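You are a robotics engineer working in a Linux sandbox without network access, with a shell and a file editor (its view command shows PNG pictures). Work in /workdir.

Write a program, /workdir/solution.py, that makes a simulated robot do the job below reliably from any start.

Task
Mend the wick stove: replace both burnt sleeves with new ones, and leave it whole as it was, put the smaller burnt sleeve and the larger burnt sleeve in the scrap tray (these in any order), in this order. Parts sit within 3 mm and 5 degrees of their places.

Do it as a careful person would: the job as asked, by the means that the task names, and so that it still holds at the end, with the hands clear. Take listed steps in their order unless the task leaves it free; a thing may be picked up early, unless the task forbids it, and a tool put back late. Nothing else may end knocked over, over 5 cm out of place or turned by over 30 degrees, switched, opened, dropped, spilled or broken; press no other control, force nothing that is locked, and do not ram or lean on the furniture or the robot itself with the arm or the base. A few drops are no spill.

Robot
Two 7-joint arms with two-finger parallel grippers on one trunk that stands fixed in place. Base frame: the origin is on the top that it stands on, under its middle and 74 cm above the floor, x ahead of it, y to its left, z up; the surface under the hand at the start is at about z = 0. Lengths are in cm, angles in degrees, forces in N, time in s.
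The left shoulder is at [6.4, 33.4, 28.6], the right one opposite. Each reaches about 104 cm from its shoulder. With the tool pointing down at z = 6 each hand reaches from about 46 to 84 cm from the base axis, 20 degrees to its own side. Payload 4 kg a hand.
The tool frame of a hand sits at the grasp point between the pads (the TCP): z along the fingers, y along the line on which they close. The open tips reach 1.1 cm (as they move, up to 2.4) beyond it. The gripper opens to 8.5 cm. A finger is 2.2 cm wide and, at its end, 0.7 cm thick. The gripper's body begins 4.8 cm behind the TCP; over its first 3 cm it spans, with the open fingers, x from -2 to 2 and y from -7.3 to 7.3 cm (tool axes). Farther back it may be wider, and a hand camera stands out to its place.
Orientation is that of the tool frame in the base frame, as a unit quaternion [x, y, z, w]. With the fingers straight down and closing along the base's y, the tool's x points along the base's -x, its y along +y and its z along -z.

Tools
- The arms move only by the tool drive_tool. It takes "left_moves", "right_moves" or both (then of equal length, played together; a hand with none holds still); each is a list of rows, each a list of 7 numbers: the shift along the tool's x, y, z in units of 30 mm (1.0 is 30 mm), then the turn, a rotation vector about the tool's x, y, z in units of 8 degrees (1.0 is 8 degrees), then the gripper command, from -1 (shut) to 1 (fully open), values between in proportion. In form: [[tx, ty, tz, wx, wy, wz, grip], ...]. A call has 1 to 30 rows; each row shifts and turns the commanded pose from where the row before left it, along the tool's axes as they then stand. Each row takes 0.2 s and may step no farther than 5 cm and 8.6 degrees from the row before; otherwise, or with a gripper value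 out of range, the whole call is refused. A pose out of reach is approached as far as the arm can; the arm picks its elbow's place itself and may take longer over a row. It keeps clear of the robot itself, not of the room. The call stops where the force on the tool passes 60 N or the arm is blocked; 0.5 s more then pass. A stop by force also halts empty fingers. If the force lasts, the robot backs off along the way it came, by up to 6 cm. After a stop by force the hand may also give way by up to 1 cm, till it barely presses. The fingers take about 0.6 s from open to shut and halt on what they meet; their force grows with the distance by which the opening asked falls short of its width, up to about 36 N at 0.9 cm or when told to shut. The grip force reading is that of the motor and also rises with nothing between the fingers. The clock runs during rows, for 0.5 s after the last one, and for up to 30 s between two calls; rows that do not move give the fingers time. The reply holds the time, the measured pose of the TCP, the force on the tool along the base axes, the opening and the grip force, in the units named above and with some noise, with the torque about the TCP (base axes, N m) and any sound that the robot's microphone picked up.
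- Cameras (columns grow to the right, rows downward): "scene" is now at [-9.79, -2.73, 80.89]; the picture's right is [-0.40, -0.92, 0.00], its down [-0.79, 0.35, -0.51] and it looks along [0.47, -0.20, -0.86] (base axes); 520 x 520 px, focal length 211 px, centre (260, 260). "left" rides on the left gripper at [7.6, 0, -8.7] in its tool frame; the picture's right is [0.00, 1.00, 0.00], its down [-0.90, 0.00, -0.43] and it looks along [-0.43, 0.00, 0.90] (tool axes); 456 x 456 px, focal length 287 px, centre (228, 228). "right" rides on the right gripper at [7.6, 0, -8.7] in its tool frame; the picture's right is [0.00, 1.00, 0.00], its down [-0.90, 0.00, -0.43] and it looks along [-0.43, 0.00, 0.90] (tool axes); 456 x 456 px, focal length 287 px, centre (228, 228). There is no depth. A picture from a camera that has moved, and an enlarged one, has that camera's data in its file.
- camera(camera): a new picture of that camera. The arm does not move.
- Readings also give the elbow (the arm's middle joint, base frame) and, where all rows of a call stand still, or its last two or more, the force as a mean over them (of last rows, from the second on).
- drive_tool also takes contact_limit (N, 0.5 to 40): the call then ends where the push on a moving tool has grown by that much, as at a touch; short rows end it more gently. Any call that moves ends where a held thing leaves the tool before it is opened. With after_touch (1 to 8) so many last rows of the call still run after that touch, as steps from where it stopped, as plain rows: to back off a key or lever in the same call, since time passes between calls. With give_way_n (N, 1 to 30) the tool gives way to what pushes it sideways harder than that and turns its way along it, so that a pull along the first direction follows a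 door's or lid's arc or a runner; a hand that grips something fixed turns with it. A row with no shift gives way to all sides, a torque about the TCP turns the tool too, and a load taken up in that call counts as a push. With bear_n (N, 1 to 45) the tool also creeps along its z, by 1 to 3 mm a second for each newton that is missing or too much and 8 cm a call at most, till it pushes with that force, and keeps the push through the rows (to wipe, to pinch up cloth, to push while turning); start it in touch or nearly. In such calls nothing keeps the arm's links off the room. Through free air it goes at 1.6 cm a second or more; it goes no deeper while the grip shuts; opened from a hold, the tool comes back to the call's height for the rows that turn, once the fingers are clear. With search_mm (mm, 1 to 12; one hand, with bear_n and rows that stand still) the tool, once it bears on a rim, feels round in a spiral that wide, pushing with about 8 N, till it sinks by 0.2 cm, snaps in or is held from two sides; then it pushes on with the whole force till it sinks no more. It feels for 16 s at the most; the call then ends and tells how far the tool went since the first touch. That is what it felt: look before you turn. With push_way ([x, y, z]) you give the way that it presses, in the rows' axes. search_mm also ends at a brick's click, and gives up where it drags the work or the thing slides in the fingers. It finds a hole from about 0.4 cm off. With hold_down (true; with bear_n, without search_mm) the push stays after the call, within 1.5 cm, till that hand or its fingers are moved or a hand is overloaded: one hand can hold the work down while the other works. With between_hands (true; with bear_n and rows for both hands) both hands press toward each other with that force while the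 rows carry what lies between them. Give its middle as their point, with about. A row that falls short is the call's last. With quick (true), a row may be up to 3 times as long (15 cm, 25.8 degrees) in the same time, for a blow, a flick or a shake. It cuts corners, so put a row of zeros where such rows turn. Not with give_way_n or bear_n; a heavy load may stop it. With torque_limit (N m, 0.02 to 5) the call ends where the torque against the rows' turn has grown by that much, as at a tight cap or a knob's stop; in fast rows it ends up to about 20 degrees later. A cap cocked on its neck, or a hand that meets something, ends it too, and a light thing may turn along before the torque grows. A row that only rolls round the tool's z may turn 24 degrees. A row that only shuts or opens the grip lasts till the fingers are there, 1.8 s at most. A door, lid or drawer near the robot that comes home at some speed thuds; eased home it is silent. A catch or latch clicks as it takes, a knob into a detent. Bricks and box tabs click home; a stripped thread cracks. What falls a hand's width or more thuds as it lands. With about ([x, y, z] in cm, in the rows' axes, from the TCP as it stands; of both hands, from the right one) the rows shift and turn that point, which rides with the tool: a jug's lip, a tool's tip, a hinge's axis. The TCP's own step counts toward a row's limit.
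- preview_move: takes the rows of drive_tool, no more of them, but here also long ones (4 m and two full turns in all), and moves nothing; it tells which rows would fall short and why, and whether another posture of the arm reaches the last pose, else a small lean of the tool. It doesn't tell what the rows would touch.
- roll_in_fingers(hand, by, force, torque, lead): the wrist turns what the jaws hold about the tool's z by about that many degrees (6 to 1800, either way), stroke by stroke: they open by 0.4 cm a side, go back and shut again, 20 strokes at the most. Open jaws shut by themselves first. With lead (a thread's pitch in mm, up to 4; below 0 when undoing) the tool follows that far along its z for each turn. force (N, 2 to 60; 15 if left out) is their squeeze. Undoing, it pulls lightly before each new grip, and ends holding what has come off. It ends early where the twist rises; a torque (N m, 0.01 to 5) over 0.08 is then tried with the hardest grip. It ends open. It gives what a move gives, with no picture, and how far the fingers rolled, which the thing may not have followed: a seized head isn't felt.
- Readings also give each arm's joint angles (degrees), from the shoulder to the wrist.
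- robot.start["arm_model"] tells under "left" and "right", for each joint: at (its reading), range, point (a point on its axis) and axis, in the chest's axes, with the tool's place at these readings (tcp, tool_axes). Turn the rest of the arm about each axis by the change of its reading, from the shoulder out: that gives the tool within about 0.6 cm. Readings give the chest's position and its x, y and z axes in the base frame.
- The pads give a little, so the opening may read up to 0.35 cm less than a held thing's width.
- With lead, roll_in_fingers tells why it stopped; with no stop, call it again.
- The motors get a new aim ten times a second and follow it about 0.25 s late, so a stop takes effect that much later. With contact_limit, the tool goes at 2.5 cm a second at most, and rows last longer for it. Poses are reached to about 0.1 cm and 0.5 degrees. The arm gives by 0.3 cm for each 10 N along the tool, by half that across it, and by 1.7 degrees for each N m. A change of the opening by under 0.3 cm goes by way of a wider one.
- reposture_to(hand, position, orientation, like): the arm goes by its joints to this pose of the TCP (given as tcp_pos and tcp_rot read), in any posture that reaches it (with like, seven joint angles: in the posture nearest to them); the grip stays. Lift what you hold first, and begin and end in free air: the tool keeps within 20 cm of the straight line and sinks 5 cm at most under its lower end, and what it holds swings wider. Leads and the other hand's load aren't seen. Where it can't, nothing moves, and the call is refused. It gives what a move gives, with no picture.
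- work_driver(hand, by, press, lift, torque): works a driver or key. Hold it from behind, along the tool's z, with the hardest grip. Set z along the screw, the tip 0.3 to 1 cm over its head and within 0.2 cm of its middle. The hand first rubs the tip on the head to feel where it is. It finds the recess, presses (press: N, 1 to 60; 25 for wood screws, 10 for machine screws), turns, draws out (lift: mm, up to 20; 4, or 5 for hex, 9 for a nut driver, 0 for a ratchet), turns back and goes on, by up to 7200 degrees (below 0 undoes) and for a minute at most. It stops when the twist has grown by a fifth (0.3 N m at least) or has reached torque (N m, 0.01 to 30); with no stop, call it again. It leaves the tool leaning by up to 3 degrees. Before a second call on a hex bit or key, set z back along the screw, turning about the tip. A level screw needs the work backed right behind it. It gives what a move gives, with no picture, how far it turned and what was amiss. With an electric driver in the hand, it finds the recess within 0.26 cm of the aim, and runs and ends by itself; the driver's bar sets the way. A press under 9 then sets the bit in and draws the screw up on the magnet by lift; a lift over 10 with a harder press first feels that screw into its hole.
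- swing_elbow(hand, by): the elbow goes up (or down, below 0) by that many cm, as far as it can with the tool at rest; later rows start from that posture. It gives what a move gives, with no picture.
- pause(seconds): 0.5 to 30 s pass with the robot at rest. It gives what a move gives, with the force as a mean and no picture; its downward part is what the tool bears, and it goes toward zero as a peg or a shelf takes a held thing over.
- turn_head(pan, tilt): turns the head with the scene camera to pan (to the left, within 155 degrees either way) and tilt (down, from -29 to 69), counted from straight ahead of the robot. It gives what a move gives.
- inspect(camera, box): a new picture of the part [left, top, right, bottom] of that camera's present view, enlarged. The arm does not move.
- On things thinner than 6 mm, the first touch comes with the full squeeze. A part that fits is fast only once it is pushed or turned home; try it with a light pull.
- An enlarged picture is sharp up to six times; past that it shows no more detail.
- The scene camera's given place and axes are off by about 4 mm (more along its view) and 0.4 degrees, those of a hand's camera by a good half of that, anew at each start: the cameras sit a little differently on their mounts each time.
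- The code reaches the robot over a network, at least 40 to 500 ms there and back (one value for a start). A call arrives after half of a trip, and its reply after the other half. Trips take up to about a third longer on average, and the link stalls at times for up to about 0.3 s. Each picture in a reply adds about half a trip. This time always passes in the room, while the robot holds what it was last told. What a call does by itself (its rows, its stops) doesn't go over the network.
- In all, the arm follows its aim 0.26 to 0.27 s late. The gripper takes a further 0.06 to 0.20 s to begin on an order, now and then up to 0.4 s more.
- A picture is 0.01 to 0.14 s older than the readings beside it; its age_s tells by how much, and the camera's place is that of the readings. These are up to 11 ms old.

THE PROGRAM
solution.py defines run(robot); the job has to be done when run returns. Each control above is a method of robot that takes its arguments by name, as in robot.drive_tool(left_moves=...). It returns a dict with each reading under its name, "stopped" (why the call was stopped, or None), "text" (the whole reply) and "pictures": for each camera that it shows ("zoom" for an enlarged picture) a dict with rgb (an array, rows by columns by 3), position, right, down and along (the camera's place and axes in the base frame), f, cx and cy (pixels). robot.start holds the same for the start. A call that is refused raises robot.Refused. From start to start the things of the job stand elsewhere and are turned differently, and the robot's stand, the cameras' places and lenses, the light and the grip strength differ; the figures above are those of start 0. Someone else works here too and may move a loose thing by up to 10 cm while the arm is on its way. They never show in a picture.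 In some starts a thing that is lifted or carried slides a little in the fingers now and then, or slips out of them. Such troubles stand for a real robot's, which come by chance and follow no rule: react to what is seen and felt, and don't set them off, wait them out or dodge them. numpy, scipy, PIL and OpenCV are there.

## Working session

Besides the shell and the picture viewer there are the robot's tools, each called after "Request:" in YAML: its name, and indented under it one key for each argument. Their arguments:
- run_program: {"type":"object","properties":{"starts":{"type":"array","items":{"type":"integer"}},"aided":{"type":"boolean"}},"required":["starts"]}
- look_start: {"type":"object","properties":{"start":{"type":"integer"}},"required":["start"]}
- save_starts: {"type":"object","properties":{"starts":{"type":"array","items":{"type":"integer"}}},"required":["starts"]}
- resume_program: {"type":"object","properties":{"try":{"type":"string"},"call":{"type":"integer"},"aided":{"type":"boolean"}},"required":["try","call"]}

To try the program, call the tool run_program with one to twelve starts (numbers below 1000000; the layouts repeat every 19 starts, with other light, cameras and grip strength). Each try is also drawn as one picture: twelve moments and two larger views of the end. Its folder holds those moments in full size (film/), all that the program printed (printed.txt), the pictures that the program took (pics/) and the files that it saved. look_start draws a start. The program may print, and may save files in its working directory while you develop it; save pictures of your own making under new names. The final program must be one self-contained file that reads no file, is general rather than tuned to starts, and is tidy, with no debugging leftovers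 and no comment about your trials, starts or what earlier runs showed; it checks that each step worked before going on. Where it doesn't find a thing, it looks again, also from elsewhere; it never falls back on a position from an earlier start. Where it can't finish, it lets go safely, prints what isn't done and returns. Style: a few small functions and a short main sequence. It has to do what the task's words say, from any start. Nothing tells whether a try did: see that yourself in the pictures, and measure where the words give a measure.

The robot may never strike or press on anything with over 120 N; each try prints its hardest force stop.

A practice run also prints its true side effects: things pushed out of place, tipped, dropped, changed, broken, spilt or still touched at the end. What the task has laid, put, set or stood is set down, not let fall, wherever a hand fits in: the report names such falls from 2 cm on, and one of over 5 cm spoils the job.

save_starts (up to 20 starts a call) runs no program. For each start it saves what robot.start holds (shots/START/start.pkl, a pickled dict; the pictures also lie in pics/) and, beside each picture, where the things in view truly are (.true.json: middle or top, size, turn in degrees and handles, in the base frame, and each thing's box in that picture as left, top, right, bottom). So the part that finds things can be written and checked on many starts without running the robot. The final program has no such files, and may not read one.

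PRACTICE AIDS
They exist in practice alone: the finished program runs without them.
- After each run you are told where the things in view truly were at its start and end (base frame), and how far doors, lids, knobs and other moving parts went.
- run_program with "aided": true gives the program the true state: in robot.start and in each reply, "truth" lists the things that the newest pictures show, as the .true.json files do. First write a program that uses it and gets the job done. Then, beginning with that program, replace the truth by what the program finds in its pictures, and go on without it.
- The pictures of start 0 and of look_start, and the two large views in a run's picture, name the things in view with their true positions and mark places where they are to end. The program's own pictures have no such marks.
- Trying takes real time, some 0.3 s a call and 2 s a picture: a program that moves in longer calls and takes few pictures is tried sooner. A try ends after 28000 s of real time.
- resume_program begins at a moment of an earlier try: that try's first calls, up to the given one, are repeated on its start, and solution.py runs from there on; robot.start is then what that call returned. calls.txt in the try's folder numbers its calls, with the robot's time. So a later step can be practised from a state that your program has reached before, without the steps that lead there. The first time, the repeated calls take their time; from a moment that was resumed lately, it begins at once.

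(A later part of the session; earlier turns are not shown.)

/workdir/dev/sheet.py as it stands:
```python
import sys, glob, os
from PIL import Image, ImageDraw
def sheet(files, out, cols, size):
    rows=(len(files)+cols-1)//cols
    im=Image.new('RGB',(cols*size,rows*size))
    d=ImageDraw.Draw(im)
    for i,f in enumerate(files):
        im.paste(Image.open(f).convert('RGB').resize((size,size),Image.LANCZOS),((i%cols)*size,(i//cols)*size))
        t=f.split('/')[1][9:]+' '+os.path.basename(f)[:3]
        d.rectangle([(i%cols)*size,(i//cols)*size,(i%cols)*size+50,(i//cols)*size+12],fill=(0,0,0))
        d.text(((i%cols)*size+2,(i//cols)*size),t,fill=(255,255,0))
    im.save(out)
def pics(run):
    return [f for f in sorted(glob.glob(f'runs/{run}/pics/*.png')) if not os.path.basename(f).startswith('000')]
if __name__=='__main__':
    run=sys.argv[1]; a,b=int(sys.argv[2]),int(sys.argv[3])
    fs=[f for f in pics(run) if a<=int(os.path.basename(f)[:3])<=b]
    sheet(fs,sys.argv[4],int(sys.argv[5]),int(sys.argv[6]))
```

View /tmp/inner028.png

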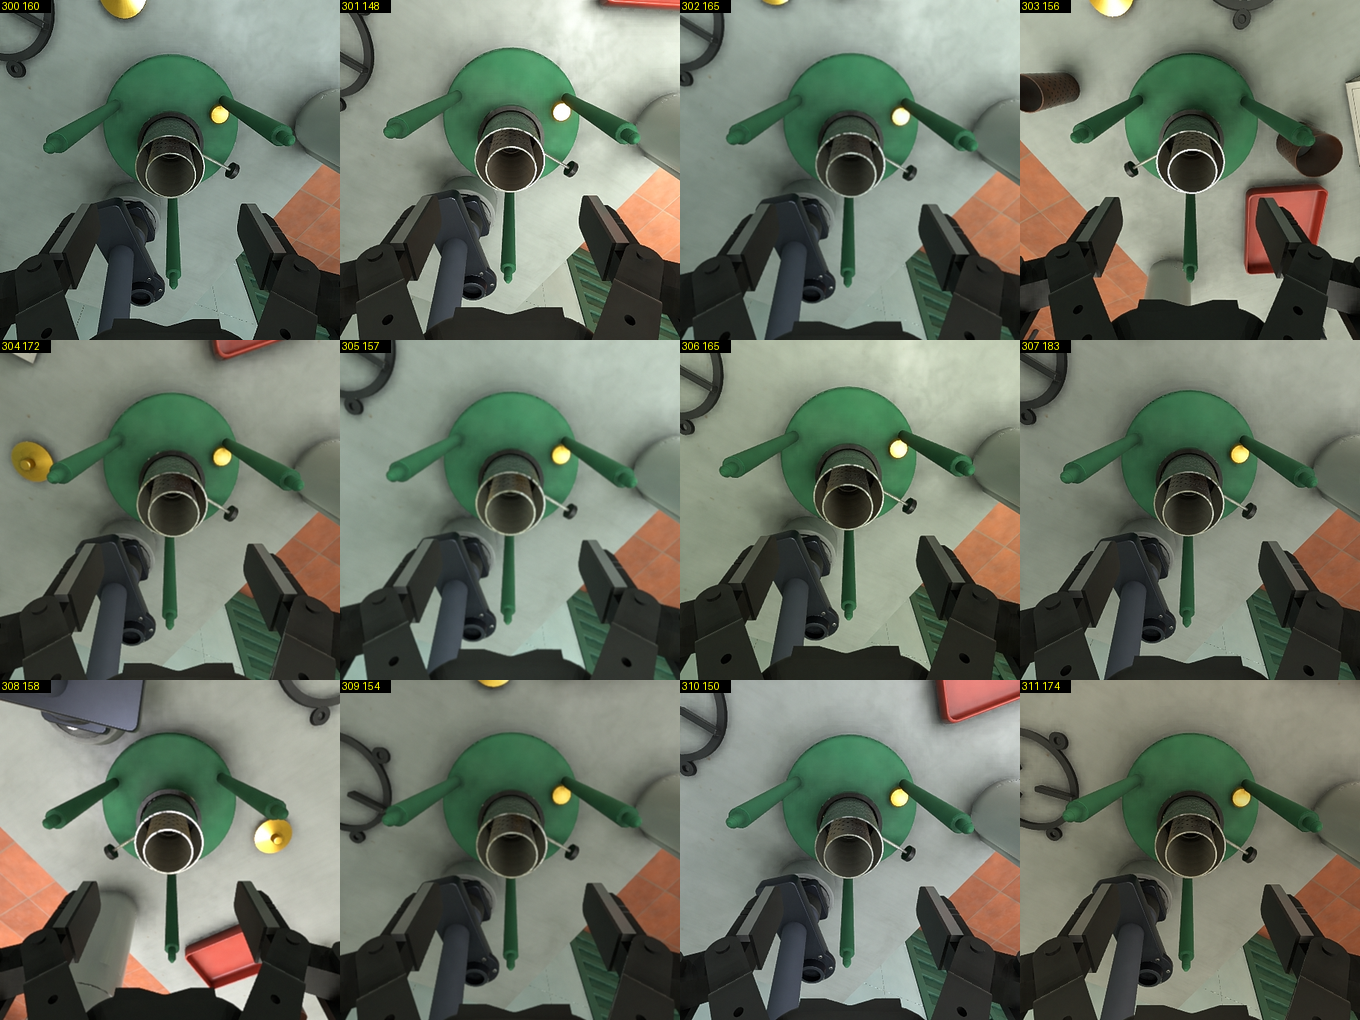

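View /tmp/all311.png

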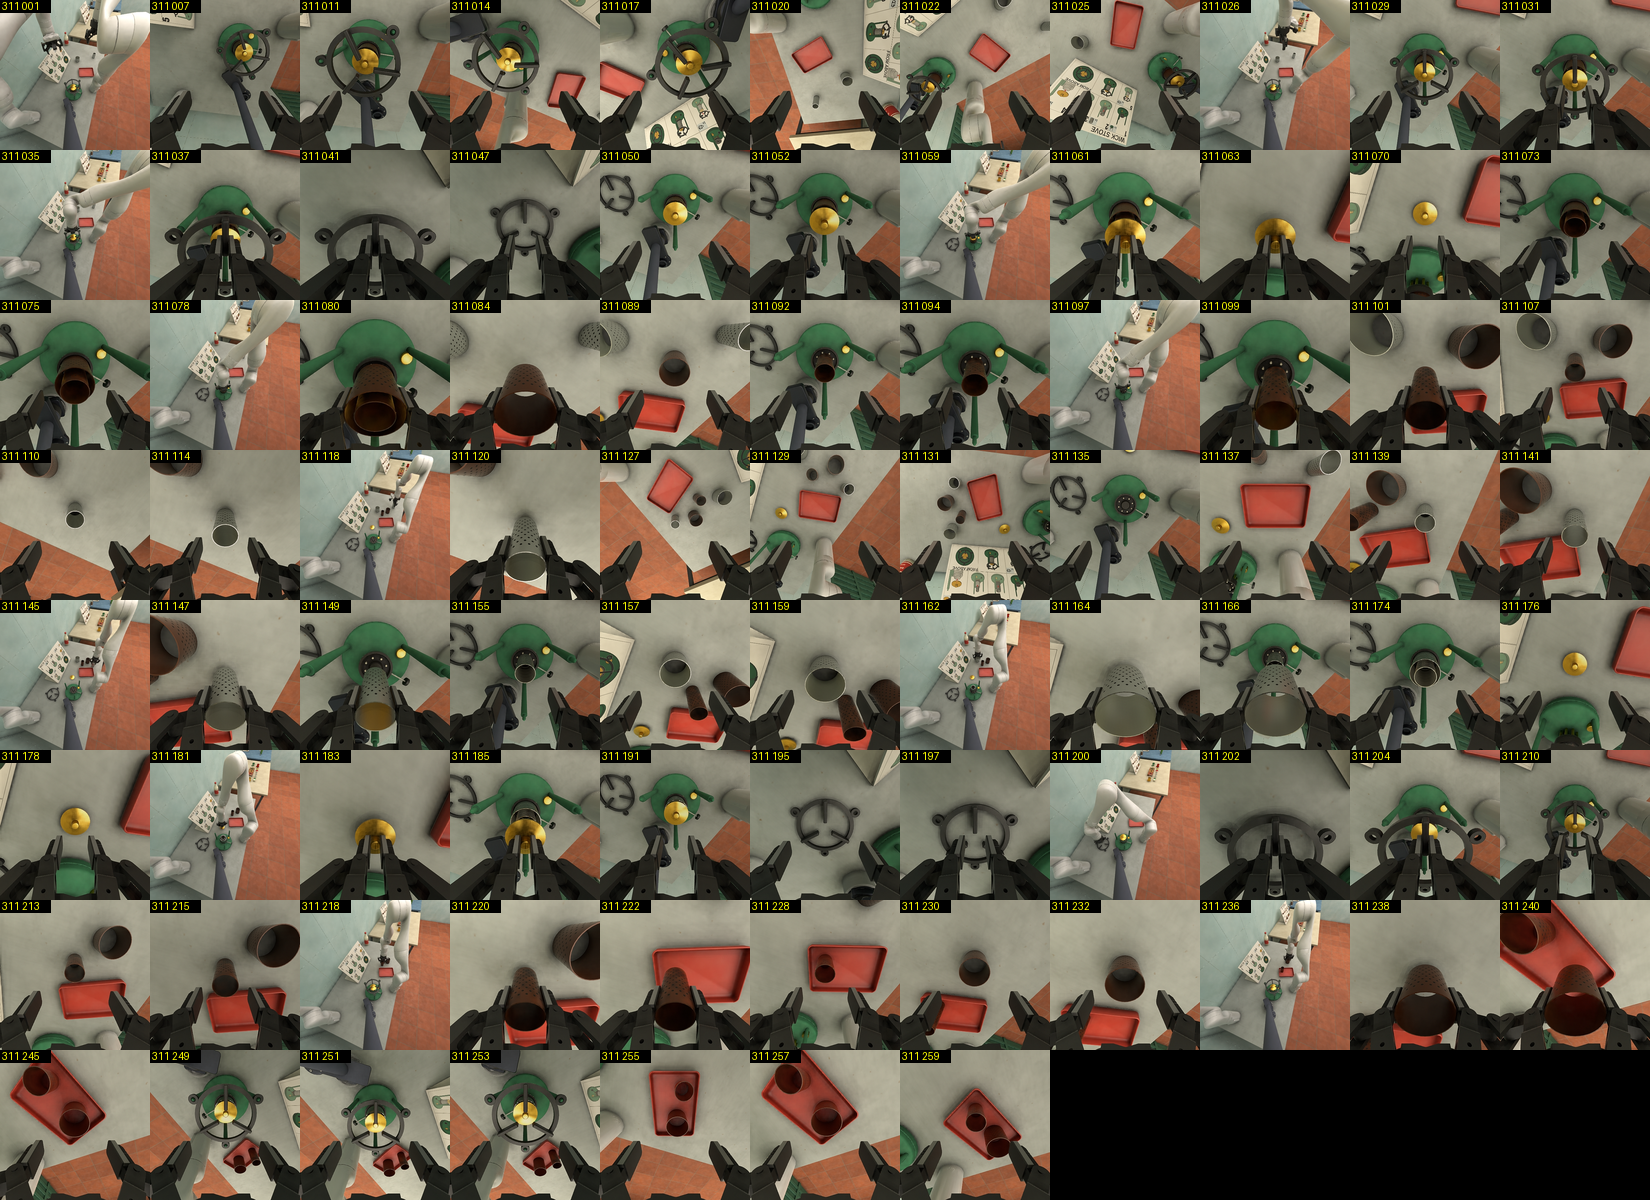

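```bash
cd /workdir && for s in 300 301 302 303 304 305 306 307 308 309 310 311; do echo "== $s"; awk 'NF>4' runs/028_start$s/calls.txt | head -8; done; echo; sed -n 118,166p runs/028_start307/calls.txt | tr '\n' ';'; echo; sed -n 105,122p runs/028_start311/calls.txt | tr '\n' ';'; python dev/sheet.py 028_start307 105 172 /tmp/p307.png 5 320; cmp solution.py runs/028_start307/solution.py && echo same
```

```text
== 300
== 301
== 302
== 303
== 304
== 305
== 306
== 307
== 308
== 309
== 310
== 311

118 281.3 s drive_tool;119 283.5 s drive_tool;120 284.7 s drive_tool;121 286.2 s drive_tool;122 288.4 s drive_tool;123 289.6 s drive_tool;124 290.9 s drive_tool;125 292.5 s drive_tool;126 294.4 s drive_tool;127 294.5 s camera;128 295.8 s drive_tool;129 298.0 s drive_tool;130 299.0 s drive_tool;131 300.1 s drive_tool;132 302.6 s drive_tool;133 304.0 s drive_tool;134 306.7 s drive_tool;135 306.8 s camera;136 311.5 s drive_tool;137 311.6 s camera;138 314.2 s drive_tool;139 314.3 s camera;140 318.2 s drive_tool;141 319.7 s drive_tool;142 319.8 s camera;143 321.6 s drive_tool;144 321.7 s camera;145 326.9 s drive_tool;146 327.0 s camera;147 328.3 s drive_tool;148 334.0 s drive_tool;149 335.0 s drive_tool;150 336.1 s drive_tool;151 338.7 s drive_tool;152 340.6 s drive_tool;153 343.2 s drive_tool;154 343.3 s camera;155 348.0 s drive_tool;156 348.1 s camera;157 350.4 s drive_tool;158 350.5 s camera;159 351.7 s drive_tool;160 354.9 s drive_tool;161 356.4 s drive_tool;162 356.5 s camera;163 358.3 s drive_tool;164 358.4 s camera;165 363.0 s drive_tool;166 363.1 s camera;
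105 263.1 s drive_tool;106 266.2 s drive_tool;107 266.2 s camera;108 271.0 s drive_tool;109 271.1 s camera;110 275.8 s drive_tool;111 275.9 s camera;112 303.4 s drive_tool;113 305.2 s swing_elbow;114 305.3 s camera;115 310.8 s drive_tool;116 310.9 s camera;117 316.1 s drive_tool;118 316.2 s camera;119 318.8 s drive_tool;120 318.8 s camera;121 322.2 s drive_tool;122 323.6 s drive_tool;same
```

View /tmp/p307.png

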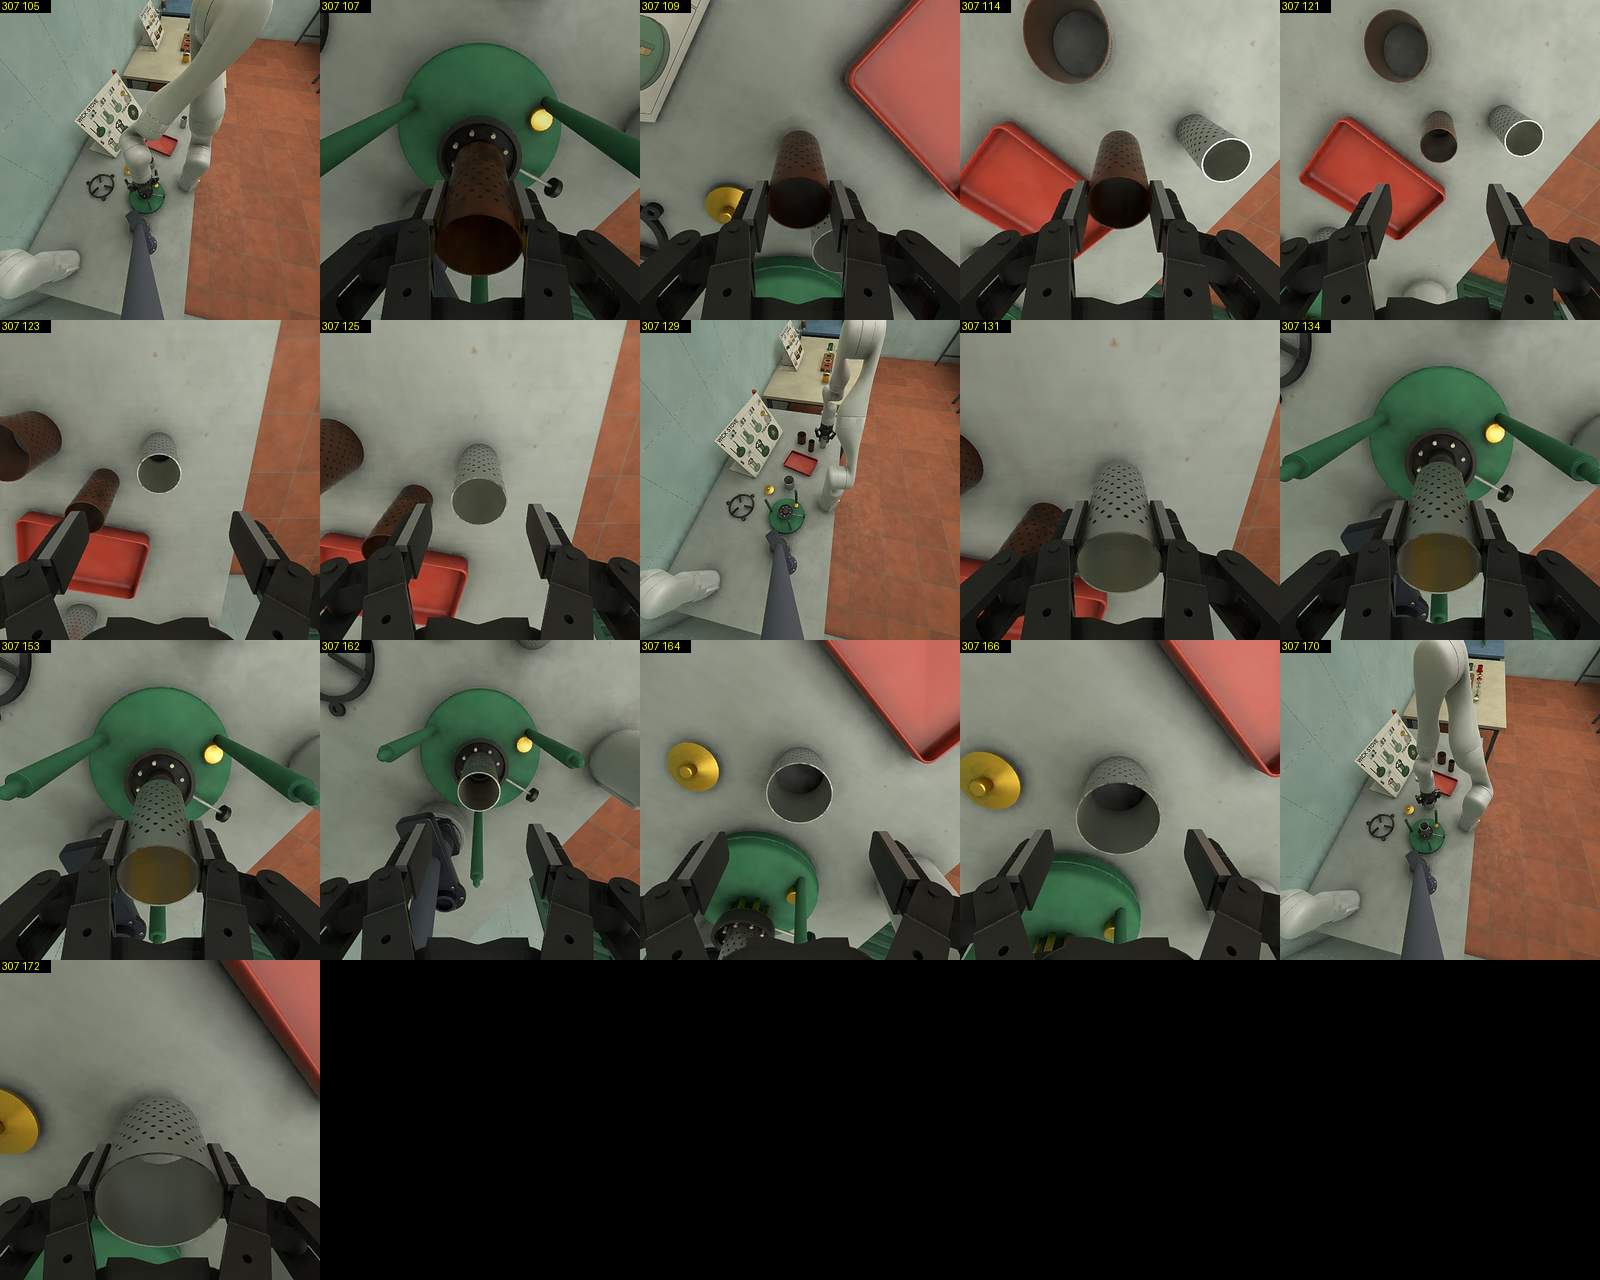

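Request:
run_program:
  starts: [312,313,314,315,316,317,318,319,320,321,322,323]
  aided: false

```text
start 312: the program ran to its end; ended at 546 s after 229 calls; force stops 0; side effects: none; picture: runs/029_start312/film.png
truly, at the start (base frame, cm): new sleeve middle [24.5, -22.3, 3.4], turned -50.0 degrees; new sleeve middle [52.5, -49.0, 4.2], turned -144.0 degrees; flame spreader middle [12.0, -10.6, 17.6], turned -45.0 degrees; pan support middle [12.7, -9.9, 20.6], turned -45.0 degrees; burnt sleeve middle [12.0, -10.6, 12.7], turned -45.0 degrees; burnt sleeve middle [12.0, -10.6, 11.9], turned -45.0 degrees; stove scrap top [30.0, -44.4, 0.4], turned -62.0 degrees; leaflet middle [56.7, -11.1, 13.3], turned -40.0 degrees
truly, at the end (base frame, cm): new sleeve middle [12.1, -10.6, 11.9], turned 26.0 degrees; flame spreader middle [12.0, -10.6, 17.6], turned -46.0 degrees; pan support middle [12.8, -9.9, 20.6], turned -45.0 degrees; burnt sleeve middle [29.4, -38.9, 4.6], turned -48.0 degrees; burnt sleeve middle [31.7, -47.7, 3.8], turned -151.0 degrees; stove scrap top [30.0, -44.4, 0.4], turned -62.0 degrees; scrap tray middle [30.0, -44.4, 1.3], turned -62.0 degrees

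start 313: the program ran to its end; ended at 485 s after 202 calls; force stops 0; side effects: none; picture: runs/029_start313/film.png
truly, at the start (base frame, cm): new sleeve middle [55.6, -31.4, 3.4], turned -17.0 degrees; new sleeve middle [45.8, -44.1, 4.2], turned 30.0 degrees; flame spreader middle [12.0, -10.6, 17.6], turned -45.0 degrees; pan support middle [12.7, -9.9, 20.6], turned -45.0 degrees; burnt sleeve middle [12.0, -10.6, 11.9], turned -45.0 degrees; stove scrap top [38.6, -18.8, 0.4], turned -48.0 degrees; leaflet middle [59.2, -9.1, 13.3], turned -46.0 degrees; scrap tray middle [38.6, -18.8, 1.3], turned -48.0 degrees
truly, at the end (base frame, cm): new sleeve middle [12.0, -10.6, 11.9], turned 73.0 degrees; new sleeve middle [12.1, -10.6, 12.7], turned 75.0 degrees; flame spreader middle [12.0, -10.6, 17.6], turned -45.0 degrees; pan support middle [12.7, -10.0, 20.6], turned -45.0 degrees; burnt sleeve middle [40.2, -23.8, 4.6], turned -36.0 degrees; burnt sleeve middle [35.9, -15.9, 3.8], turned -31.0 degrees; stove scrap top [38.6, -18.8, 0.4], turned -48.0 degrees; scrap tray middle [38.6, -18.8, 1.3], turned -48.0 degrees; leaflet middle [59.2, -9.1, 13.3], turned -46.0 degrees

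start 314: the program ran to its end; ended at 654 s after 278 calls; force stops 0; side effects: none; picture: runs/029_start314/film.png
truly, at the start (base frame, cm): new sleeve middle [48.7, -51.1, 3.4], turned 95.0 degrees; new sleeve middle [34.3, -40.0, 4.2], turned -123.0 degrees; flame spreader middle [12.0, -10.6, 17.6], turned -45.0 degrees; pan support middle [12.7, -9.9, 20.6], turned -45.0 degrees; burnt sleeve middle [12.0, -10.6, 11.9], turned -45.0 degrees; stove scrap top [43.3, -22.9, 0.4], turned 137.0 degrees; leaflet middle [60.1, -12.9, 13.3], turned -42.0 degrees; scrap tray middle [43.3, -22.9, 1.3], turned 137.0 degrees
truly, at the end (base frame, cm): new sleeve middle [12.0, -10.5, 11.9], turned 129.0 degrees; new sleeve middle [12.0, -10.6, 12.7], turned -100.0 degrees; flame spreader middle [11.9, -10.6, 17.6], turned -46.0 degrees; pan support middle [12.7, -9.8, 20.6], turned -45.0 degrees; burnt sleeve middle [45.6, -27.8, 4.6], turned -39.0 degrees; burnt sleeve middle [40.5, -20.3, 3.8], turned -119.0 degrees; stove scrap top [43.3, -22.9, 0.4], turned 137.0 degrees; leaflet middle [60.1, -12.9, 13.3], turned -42.0 degrees; scrap tray middle [43.3, -22.9, 1.3], turned 137.0 degrees

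start 315: the program ran to its end; ended at 515 s after 241 calls; force stops 0; side effects: none; picture: runs/029_start315/film.png
truly, at the start (base frame, cm): new sleeve middle [60.2, -49.1, 3.4], turned 26.0 degrees; new sleeve middle [36.9, -50.6, 4.2], turned 178.0 degrees; flame spreader middle [12.0, -10.6, 17.6], turned -45.0 degrees; pan support middle [12.7, -9.9, 20.6], turned -45.0 degrees; burnt sleeve middle [12.0, -10.6, 11.9], turned -45.0 degrees; stove scrap top [28.0, -28.4, 0.4], turned 127.0 degrees; leaflet middle [51.9, -8.4, 13.3], turned -31.0 degrees; scrap tray middle [28.0, -28.4, 1.3], turned 127.0 degrees
truly, at the end (base frame, cm): new sleeve middle [12.1, -10.6, 11.9], turned 28.0 degrees; flame spreader middle [12.0, -10.6, 17.6], turned -44.0 degrees; pan support middle [12.8, -9.8, 20.6], turned -45.0 degrees; burnt sleeve middle [32.7, -31.1, 4.6], turned -37.0 degrees; burnt sleeve middle [26.3, -24.7, 3.8], turned -115.0 degrees; stove scrap top [28.0, -28.4, 0.4], turned 127.0 degrees; scrap tray middle [28.0, -28.4, 1.3], turned 127.0 degrees; leaflet middle [51.9, -8.4, 13.3], turned -31.0 degrees; wick stove body middle [11.9, -10.7, 10.4], turned -45.0 degrees

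start 316: the program ran to its end; ended at 464 s after 204 calls; force stops 0; side effects: none; picture: runs/029_start316/film.png
truly, at the start (base frame, cm): new sleeve middle [38.8, -25.3, 3.4], turned 55.0 degrees; new sleeve middle [52.0, -33.3, 4.2], turned -71.0 degrees; flame spreader middle [12.0, -10.6, 17.6], turned -45.0 degrees; pan support middle [12.7, -9.9, 20.6], turned -45.0 degrees; burnt sleeve middle [12.0, -10.6, 11.9], turned -45.0 degrees; stove scrap top [30.1, -41.3, 0.4], turned 54.0 degrees; leaflet middle [60.9, -12.7, 13.3], turned -52.0 degrees; scrap tray middle [30.1, -41.3, 1.3], turned 54.0 degrees
truly, at the end (base frame, cm): new sleeve middle [12.0, -10.6, 11.9], turned 57.0 degrees; new sleeve middle [12.0, -10.5, 12.7], turned -56.0 degrees; flame spreader middle [12.1, -10.6, 17.6], turned -45.0 degrees; pan support middle [12.8, -9.8, 20.6], turned -45.0 degrees; burnt sleeve middle [28.6, -46.5, 4.6], turned -51.0 degrees; burnt sleeve middle [32.3, -38.0, 3.8], turned -7.0 degrees; stove scrap top [30.1, -41.3, 0.4], turned 54.0 degrees; scrap tray middle [30.1, -41.3, 1.3], turned 54.0 degrees

start 317: the program ran to its end; ended at 490 s after 207 calls; force stops 0; side effects: none; picture: runs/029_start317/film.png
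truly, at the start (base frame, cm): new sleeve middle [50.4, -49.2, 3.4], turned 42.0 degrees; new sleeve middle [56.3, -38.1, 4.2], turned -147.0 degrees; flame spreader middle [12.0, -10.6, 17.6], turned -45.0 degrees; pan support middle [12.7, -9.9, 20.6], turned -45.0 degrees; burnt sleeve middle [12.0, -10.6, 11.9], turned -45.0 degrees; stove scrap top [34.1, -29.3, 0.4], turned 127.0 degrees; leaflet middle [49.8, -6.7, 13.3], turned -55.0 degrees
truly, at the end (base frame, cm): new sleeve middle [11.9, -10.6, 11.9], turned 42.0 degrees; new sleeve middle [12.1, -10.6, 12.7], turned -163.0 degrees; flame spreader middle [12.0, -10.6, 17.6], turned -42.0 degrees; pan support middle [12.8, -9.9, 20.6], turned -45.0 degrees; burnt sleeve middle [38.2, -32.1, 4.6], turned -37.0 degrees; burnt sleeve middle [31.6, -25.9, 3.8], turned -36.0 degrees; stove scrap top [34.1, -29.3, 0.4], turned 127.0 degrees; scrap tray middle [34.1, -29.3, 1.3], turned 127.0 degrees; leaflet middle [49.8, -6.7, 13.3], turned -55.0 degrees

start 318: the program ran to its end; ended at 552 s after 238 calls; force stops 0; side effects: none; picture: runs/029_start318/film.png
truly, at the start (base frame, cm): new sleeve middle [66.1, -39.9, 3.4], turned 166.0 degrees; new sleeve middle [44.2, -44.0, 4.2], turned -28.0 degrees; flame spreader middle [12.0, -10.6, 17.6], turned -45.0 degrees; pan support middle [12.7, -9.9, 20.6], turned -45.0 degrees; burnt sleeve middle [12.0, -10.6, 11.9], turned -45.0 degrees; stove scrap top [28.9, -26.2, 0.4], turned -166.0 degrees; leaflet middle [56.0, -7.1, 13.3], turned -50.0 degrees
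truly, at the end (base frame, cm): new sleeve middle [12.0, -10.7, 11.9], turned -162.0 degrees; new sleeve middle [12.1, -10.6, 12.7], turned -11.0 degrees; flame spreader middle [12.1, -10.5, 17.6], turned -46.0 degrees; pan support middle [12.7, -9.8, 20.6], turned -45.0 degrees; burnt sleeve middle [34.2, -26.9, 4.6], turned -63.0 degrees; burnt sleeve middle [24.7, -26.2, 3.8], turned -83.0 degrees; stove scrap top [28.9, -26.2, 0.4], turned -166.0 degrees; scrap tray middle [28.9, -26.2, 1.3], turned -166.0 degrees; leaflet middle [56.0, -7.1, 13.3], turned -50.0 degrees; wick stove body middle [11.9, -10.7, 10.4], turned -45.0 degrees

start 319: the program ran to its end; ended at 661 s after 263 calls; force stops 0; side effects: none; picture: runs/029_start319/film.png
truly, at the start (base frame, cm): new sleeve middle [40.6, -60.3, 3.4], turned -76.0 degrees; new sleeve middle [49.4, -47.4, 4.2], turned 178.0 degrees; flame spreader middle [12.0, -10.6, 17.6], turned -45.0 degrees; pan support middle [12.7, -9.9, 20.6], turned -45.0 degrees; burnt sleeve middle [12.0, -10.6, 11.9], turned -45.0 degrees; stove scrap top [30.0, -43.7, 0.4], turned 59.0 degrees
truly, at the end (base frame, cm): new sleeve middle [12.0, -10.6, 11.9], turned -25.0 degrees; new sleeve middle [12.0, -10.6, 12.7], turned -165.0 degrees; flame spreader middle [12.0, -10.5, 17.6], turned -45.0 degrees; pan support middle [12.8, -9.9, 20.6], turned -45.0 degrees; burnt sleeve middle [34.3, -40.5, 4.6], turned -61.0 degrees; burnt sleeve middle [28.6, -47.4, 3.8], turned -20.0 degrees; stove scrap top [30.0, -43.7, 0.4], turned 59.0 degrees; scrap tray middle [30.0, -43.7, 1.3], turned 59.0 degrees; leaflet middle [59.4, -23.7, 13.3], turned -39.0 degrees

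start 320: the program ran to its end; ended at 596 s after 221 calls; force stops 0; side effects: none; picture: runs/029_start320/film.png
truly, at the start (base frame, cm): new sleeve middle [53.4, -34.0, 3.4], turned 115.0 degrees; new sleeve middle [36.1, -56.4, 4.2], turned -159.0 degrees; flame spreader middle [12.0, -10.6, 17.6], turned -45.0 degrees; pan support middle [12.7, -9.9, 20.6], turned -45.0 degrees; burnt sleeve middle [12.0, -10.6, 11.9], turned -45.0 degrees; stove scrap top [30.3, -32.5, 0.4], turned -16.0 degrees; leaflet middle [61.2, -12.4, 13.3], turned -47.0 degrees; scrap tray middle [30.3, -32.5, 1.3], turned -16.0 degrees
truly, at the end (base frame, cm): new sleeve middle [12.0, -10.7, 11.9], turned -154.0 degrees; new sleeve middle [12.0, -10.7, 12.7], turned -160.0 degrees; flame spreader middle [12.0, -10.6, 17.6], turned -45.0 degrees; pan support middle [12.8, -9.9, 20.6], turned -45.0 degrees; burnt sleeve middle [35.5, -31.8, 4.6], turned -46.0 degrees; burnt sleeve middle [26.5, -30.2, 3.8], turned -93.0 degrees; stove scrap top [30.3, -32.5, 0.4], turned -16.0 degrees; scrap tray middle [30.3, -32.5, 1.3], turned -16.0 degrees; leaflet middle [61.2, -12.4, 13.3], turned -47.0 degrees

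start 321: the program ran to its end; ended at 509 s after 239 calls; force stops 0; side effects: none; picture: runs/029_start321/film.png
truly, at the start (base frame, cm): new sleeve middle [33.0, -47.4, 3.4], turned -123.0 degrees; new sleeve middle [56.0, -55.6, 4.2], turned 153.0 degrees; flame spreader middle [12.0, -10.6, 17.6], turned -45.0 degrees; pan support middle [12.7, -9.9, 20.6], turned -45.0 degrees; burnt sleeve middle [12.0, -10.6, 12.7], turned -45.0 degrees; burnt sleeve middle [12.0, -10.6, 11.9], turned -45.0 degrees; stove scrap top [34.7, -21.1, 0.4], turned 100.0 degrees
truly, at the end (base frame, cm): new sleeve middle [12.0, -10.6, 11.9], turned -93.0 degrees; new sleeve middle [12.0, -10.6, 12.7], turned 166.0 degrees; flame spreader middle [11.9, -10.6, 17.6], turned -45.0 degrees; pan support middle [12.7, -10.0, 20.6], turned -45.0 degrees; burnt sleeve middle [37.4, -25.3, 4.6], turned -53.0 degrees; burnt sleeve middle [34.0, -17.2, 3.8], turned -35.0 degrees; stove scrap top [34.7, -21.1, 0.4], turned 100.0 degrees; scrap tray middle [34.7, -21.1, 1.3], turned 100.0 degrees; leaflet middle [64.0, -14.9, 13.3], turned -47.0 degrees; wick stove body middle [11.9, -10.7, 10.4], turned -45.0 degrees

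start 322: the program ran to its end; ended at 491 s after 224 calls; force stops 0; side effects: none; picture: runs/029_start322/film.png
truly, at the start (base frame, cm): new sleeve middle [10.0, 2.3, 3.4], turned -135.0 degrees; new sleeve middle [17.1, -3.8, 4.2], turned -17.0 degrees; flame spreader middle [38.9, 37.5, 17.6], turned -135.0 degrees; pan support middle [39.6, 36.8, 20.6], turned -135.0 degrees; burnt sleeve middle [38.9, 37.5, 12.7], turned -135.0 degrees; burnt sleeve middle [38.9, 37.5, 11.9], turned -135.0 degrees; stove scrap top [24.3, 16.1, 0.4], turned -159.0 degrees; leaflet middle [41.0, -2.7, 13.3], turned -138.0 degrees; scrap tray middle [24.3, 16.1, 1.3], turned -159.0 degrees; wick stove body middle [38.7, 37.6, 10.4], turned -135.0 degrees
truly, at the end (base frame, cm): new sleeve middle [38.9, 37.4, 11.9], turned -150.0 degrees; flame spreader middle [38.9, 37.5, 17.6], turned -134.0 degrees; pan support middle [39.6, 36.9, 20.6], turned -135.0 degrees; burnt sleeve middle [28.5, 19.8, 4.6], turned -141.0 degrees; burnt sleeve middle [20.9, 14.0, 3.8], turned -115.0 degrees; stove scrap top [24.3, 16.1, 0.4], turned -159.0 degrees; scrap tray middle [24.3, 16.1, 1.3], turned -159.0 degrees; leaflet middle [41.0, -2.7, 13.3], turned -138.0 degrees; wick stove body middle [38.8, 37.6, 10.4], turned -135.0 degrees

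start 323: the program ran to its end; ended at 536 s after 212 calls; force stops 0; side effects: none; picture: runs/029_start323/film.png
truly, at the start (base frame, cm): new sleeve middle [63.6, -35.0, 3.4], turned 158.0 degrees; new sleeve middle [38.3, -52.7, 4.2], turned 116.0 degrees; flame spreader middle [12.0, -10.6, 17.6], turned -45.0 degrees; pan support middle [12.7, -9.9, 20.6], turned -45.0 degrees; burnt sleeve middle [12.0, -10.6, 11.9], turned -45.0 degrees; stove scrap top [32.9, -24.7, 0.4], turned -177.0 degrees; leaflet middle [49.2, -6.3, 13.3], turned -48.0 degrees
truly, at the end (base frame, cm): new sleeve middle [12.0, -10.7, 11.9], turned 158.0 degrees; flame spreader middle [11.9, -10.6, 17.6], turned -45.0 degrees; pan support middle [12.8, -10.0, 20.6], turned -45.0 degrees; burnt sleeve middle [38.2, -26.4, 4.6], turned -42.0 degrees; burnt sleeve middle [28.7, -24.7, 3.8], turned 7.0 degrees; stove scrap top [32.9, -24.7, 0.4], turned -177.0 degrees; leaflet middle [49.2, -6.3, 13.3], turned -48.0 degrees; scrap tray middle [32.9, -24.7, 1.3], turned -177.0 degrees; wick stove body middle [11.9, -10.7, 10.4], turned -45.0 degrees
```

```bash
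cd /workdir && python - <<'E'
import sys; sys.path.insert(0,'dev')
from sheet import *
out=[]
for s in range(312,324):
    fs=pics(f'029_start{s}')
    sc=[i for i,f in enumerate(fs) if 'scene' in f]
    print(s,repr(open(f'runs/029_start{s}/printed.txt').read()),[b-a for a,b in zip(sc,sc[1:]+[len(fs)])],' '.join(os.path.basename(fs[i])[:3] for i in sc))
    out.append(fs[sc[-4]-3])
sheet(out,'/tmp/inner029.png',4,340)
E
```

```text
312 '' [8, 3, 6, 6, 6, 6, 6, 6, 6, 6, 6, 10] 001 024 033 056 079 104 127 147 171 192 213 232
313 '' [8, 3, 6, 6, 6, 6, 6, 6, 6, 6, 6, 10] 001 024 033 053 073 092 112 132 154 173 190 207
314 '' [8, 3, 8, 6, 6, 6, 9, 6, 10, 6, 6, 6, 6, 10] 001 024 033 055 074 097 118 144 168 200 223 245 264 283
315 '' [8, 3, 6, 6, 6, 6, 6, 6, 6, 6, 6, 10] 001 024 036 060 084 109 134 156 180 200 224 242
316 '' [8, 3, 6, 6, 6, 6, 6, 6, 6, 6, 6, 10] 001 025 035 054 074 095 116 134 153 171 190 208
317 '' [8, 3, 8, 6, 6, 6, 6, 6, 6, 6, 6, 10] 001 024 033 054 073 095 113 135 155 175 193 211
318 '' [8, 3, 11, 6, 6, 6, 6, 6, 6, 6, 6, 10] 001 030 041 077 096 118 138 160 180 200 219 241
319 '' [8, 3, 6, 6, 6, 6, 6, 10, 6, 6, 6, 6, 11] 001 026 037 060 083 107 127 150 182 207 228 248 267
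320 '' [8, 3, 6, 6, 6, 6, 6, 6, 6, 6, 6, 10] 001 033 044 065 085 107 126 147 168 187 205 225
321 '' [8, 3, 6, 6, 6, 6, 6, 6, 6, 6, 6, 10] 001 027 038 062 082 104 130 152 177 199 220 240
322 '' [8, 3, 6, 6, 6, 6, 6, 6, 6, 6, 6, 10] 001 024 035 060 078 098 124 145 170 188 206 228
323 '' [8, 3, 6, 6, 6, 6, 6, 6, 6, 6, 6, 10] 001 026 035 062 082 101 120 141 161 181 200 218
```

View /tmp/inner029.png

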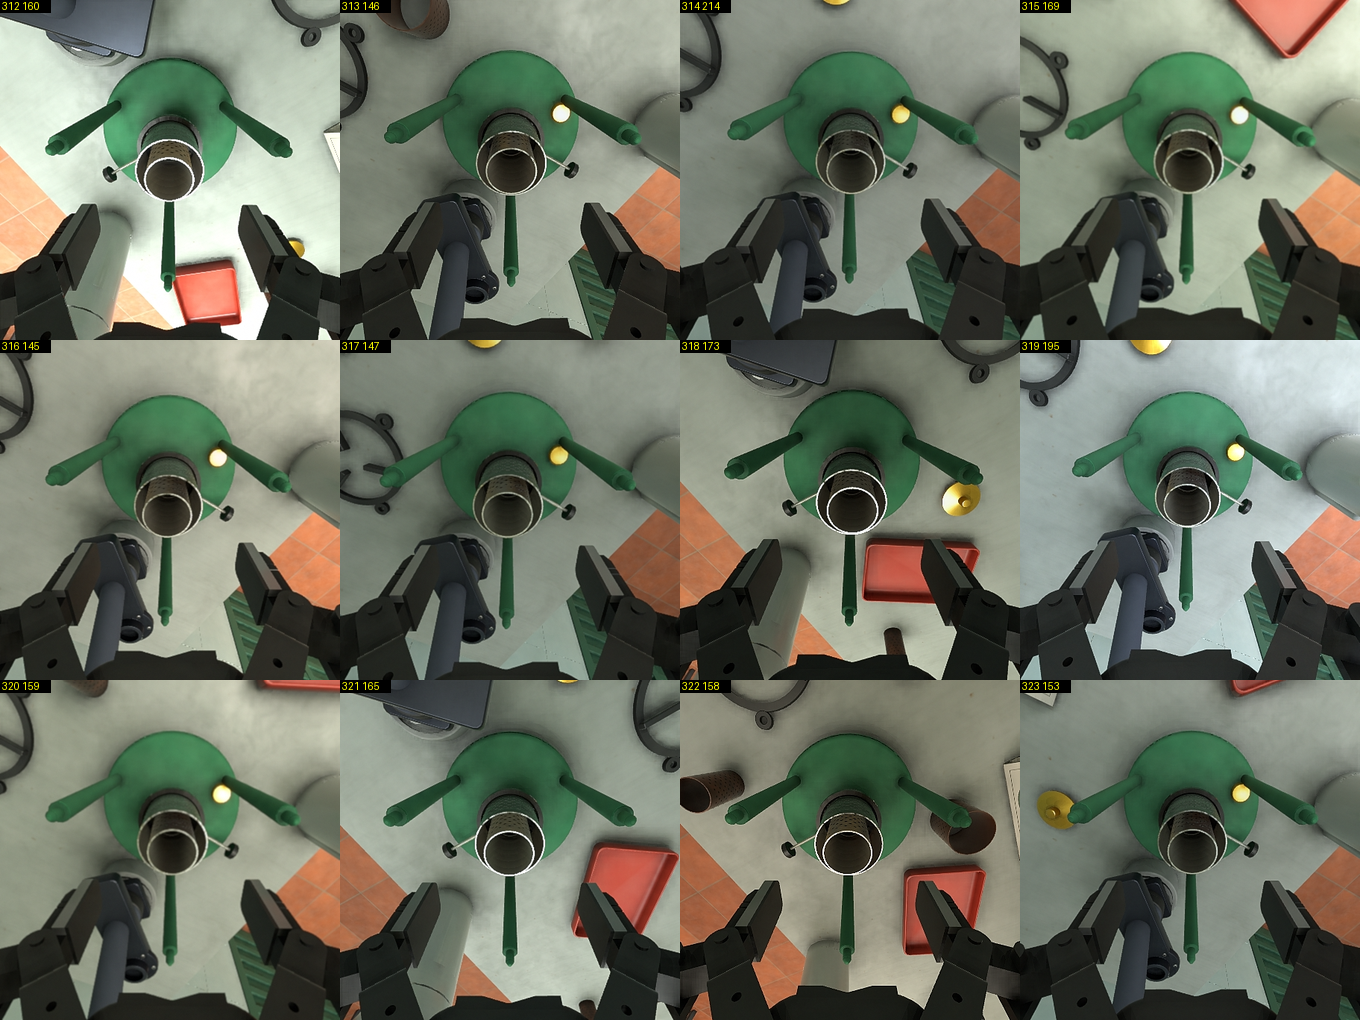

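```bash
cd /workdir && python - <<'E'
import sys; sys.path.insert(0,'dev')
from sheet import *
def rng(run,a,b): return [f for f in pics(run) if a<=int(os.path.basename(f)[:3])<=b]
sheet(rng('029_start314',118,206)+rng('029_start319',150,188),'/tmp/a.png',8,200)
sheet(rng('029_start314',33,55)+rng('029_start317',33,54)+rng('029_start318',41,77),'/tmp/b.png',6,260)
def seg(run,k):
    fs=pics(run); sc=[i for i,f in enumerate(fs) if 'scene' in f]
    return fs[sc[k]+1:sc[k]+5]
sheet(sum((seg(f'028_start{s}',k) for s,k in ((300,2),(300,8),(302,3),(302,4),(304,8),(305,8),(306,8),(308,4))),[]),'/tmp/c.png',8,200)
E
```

```text
(no output)
```

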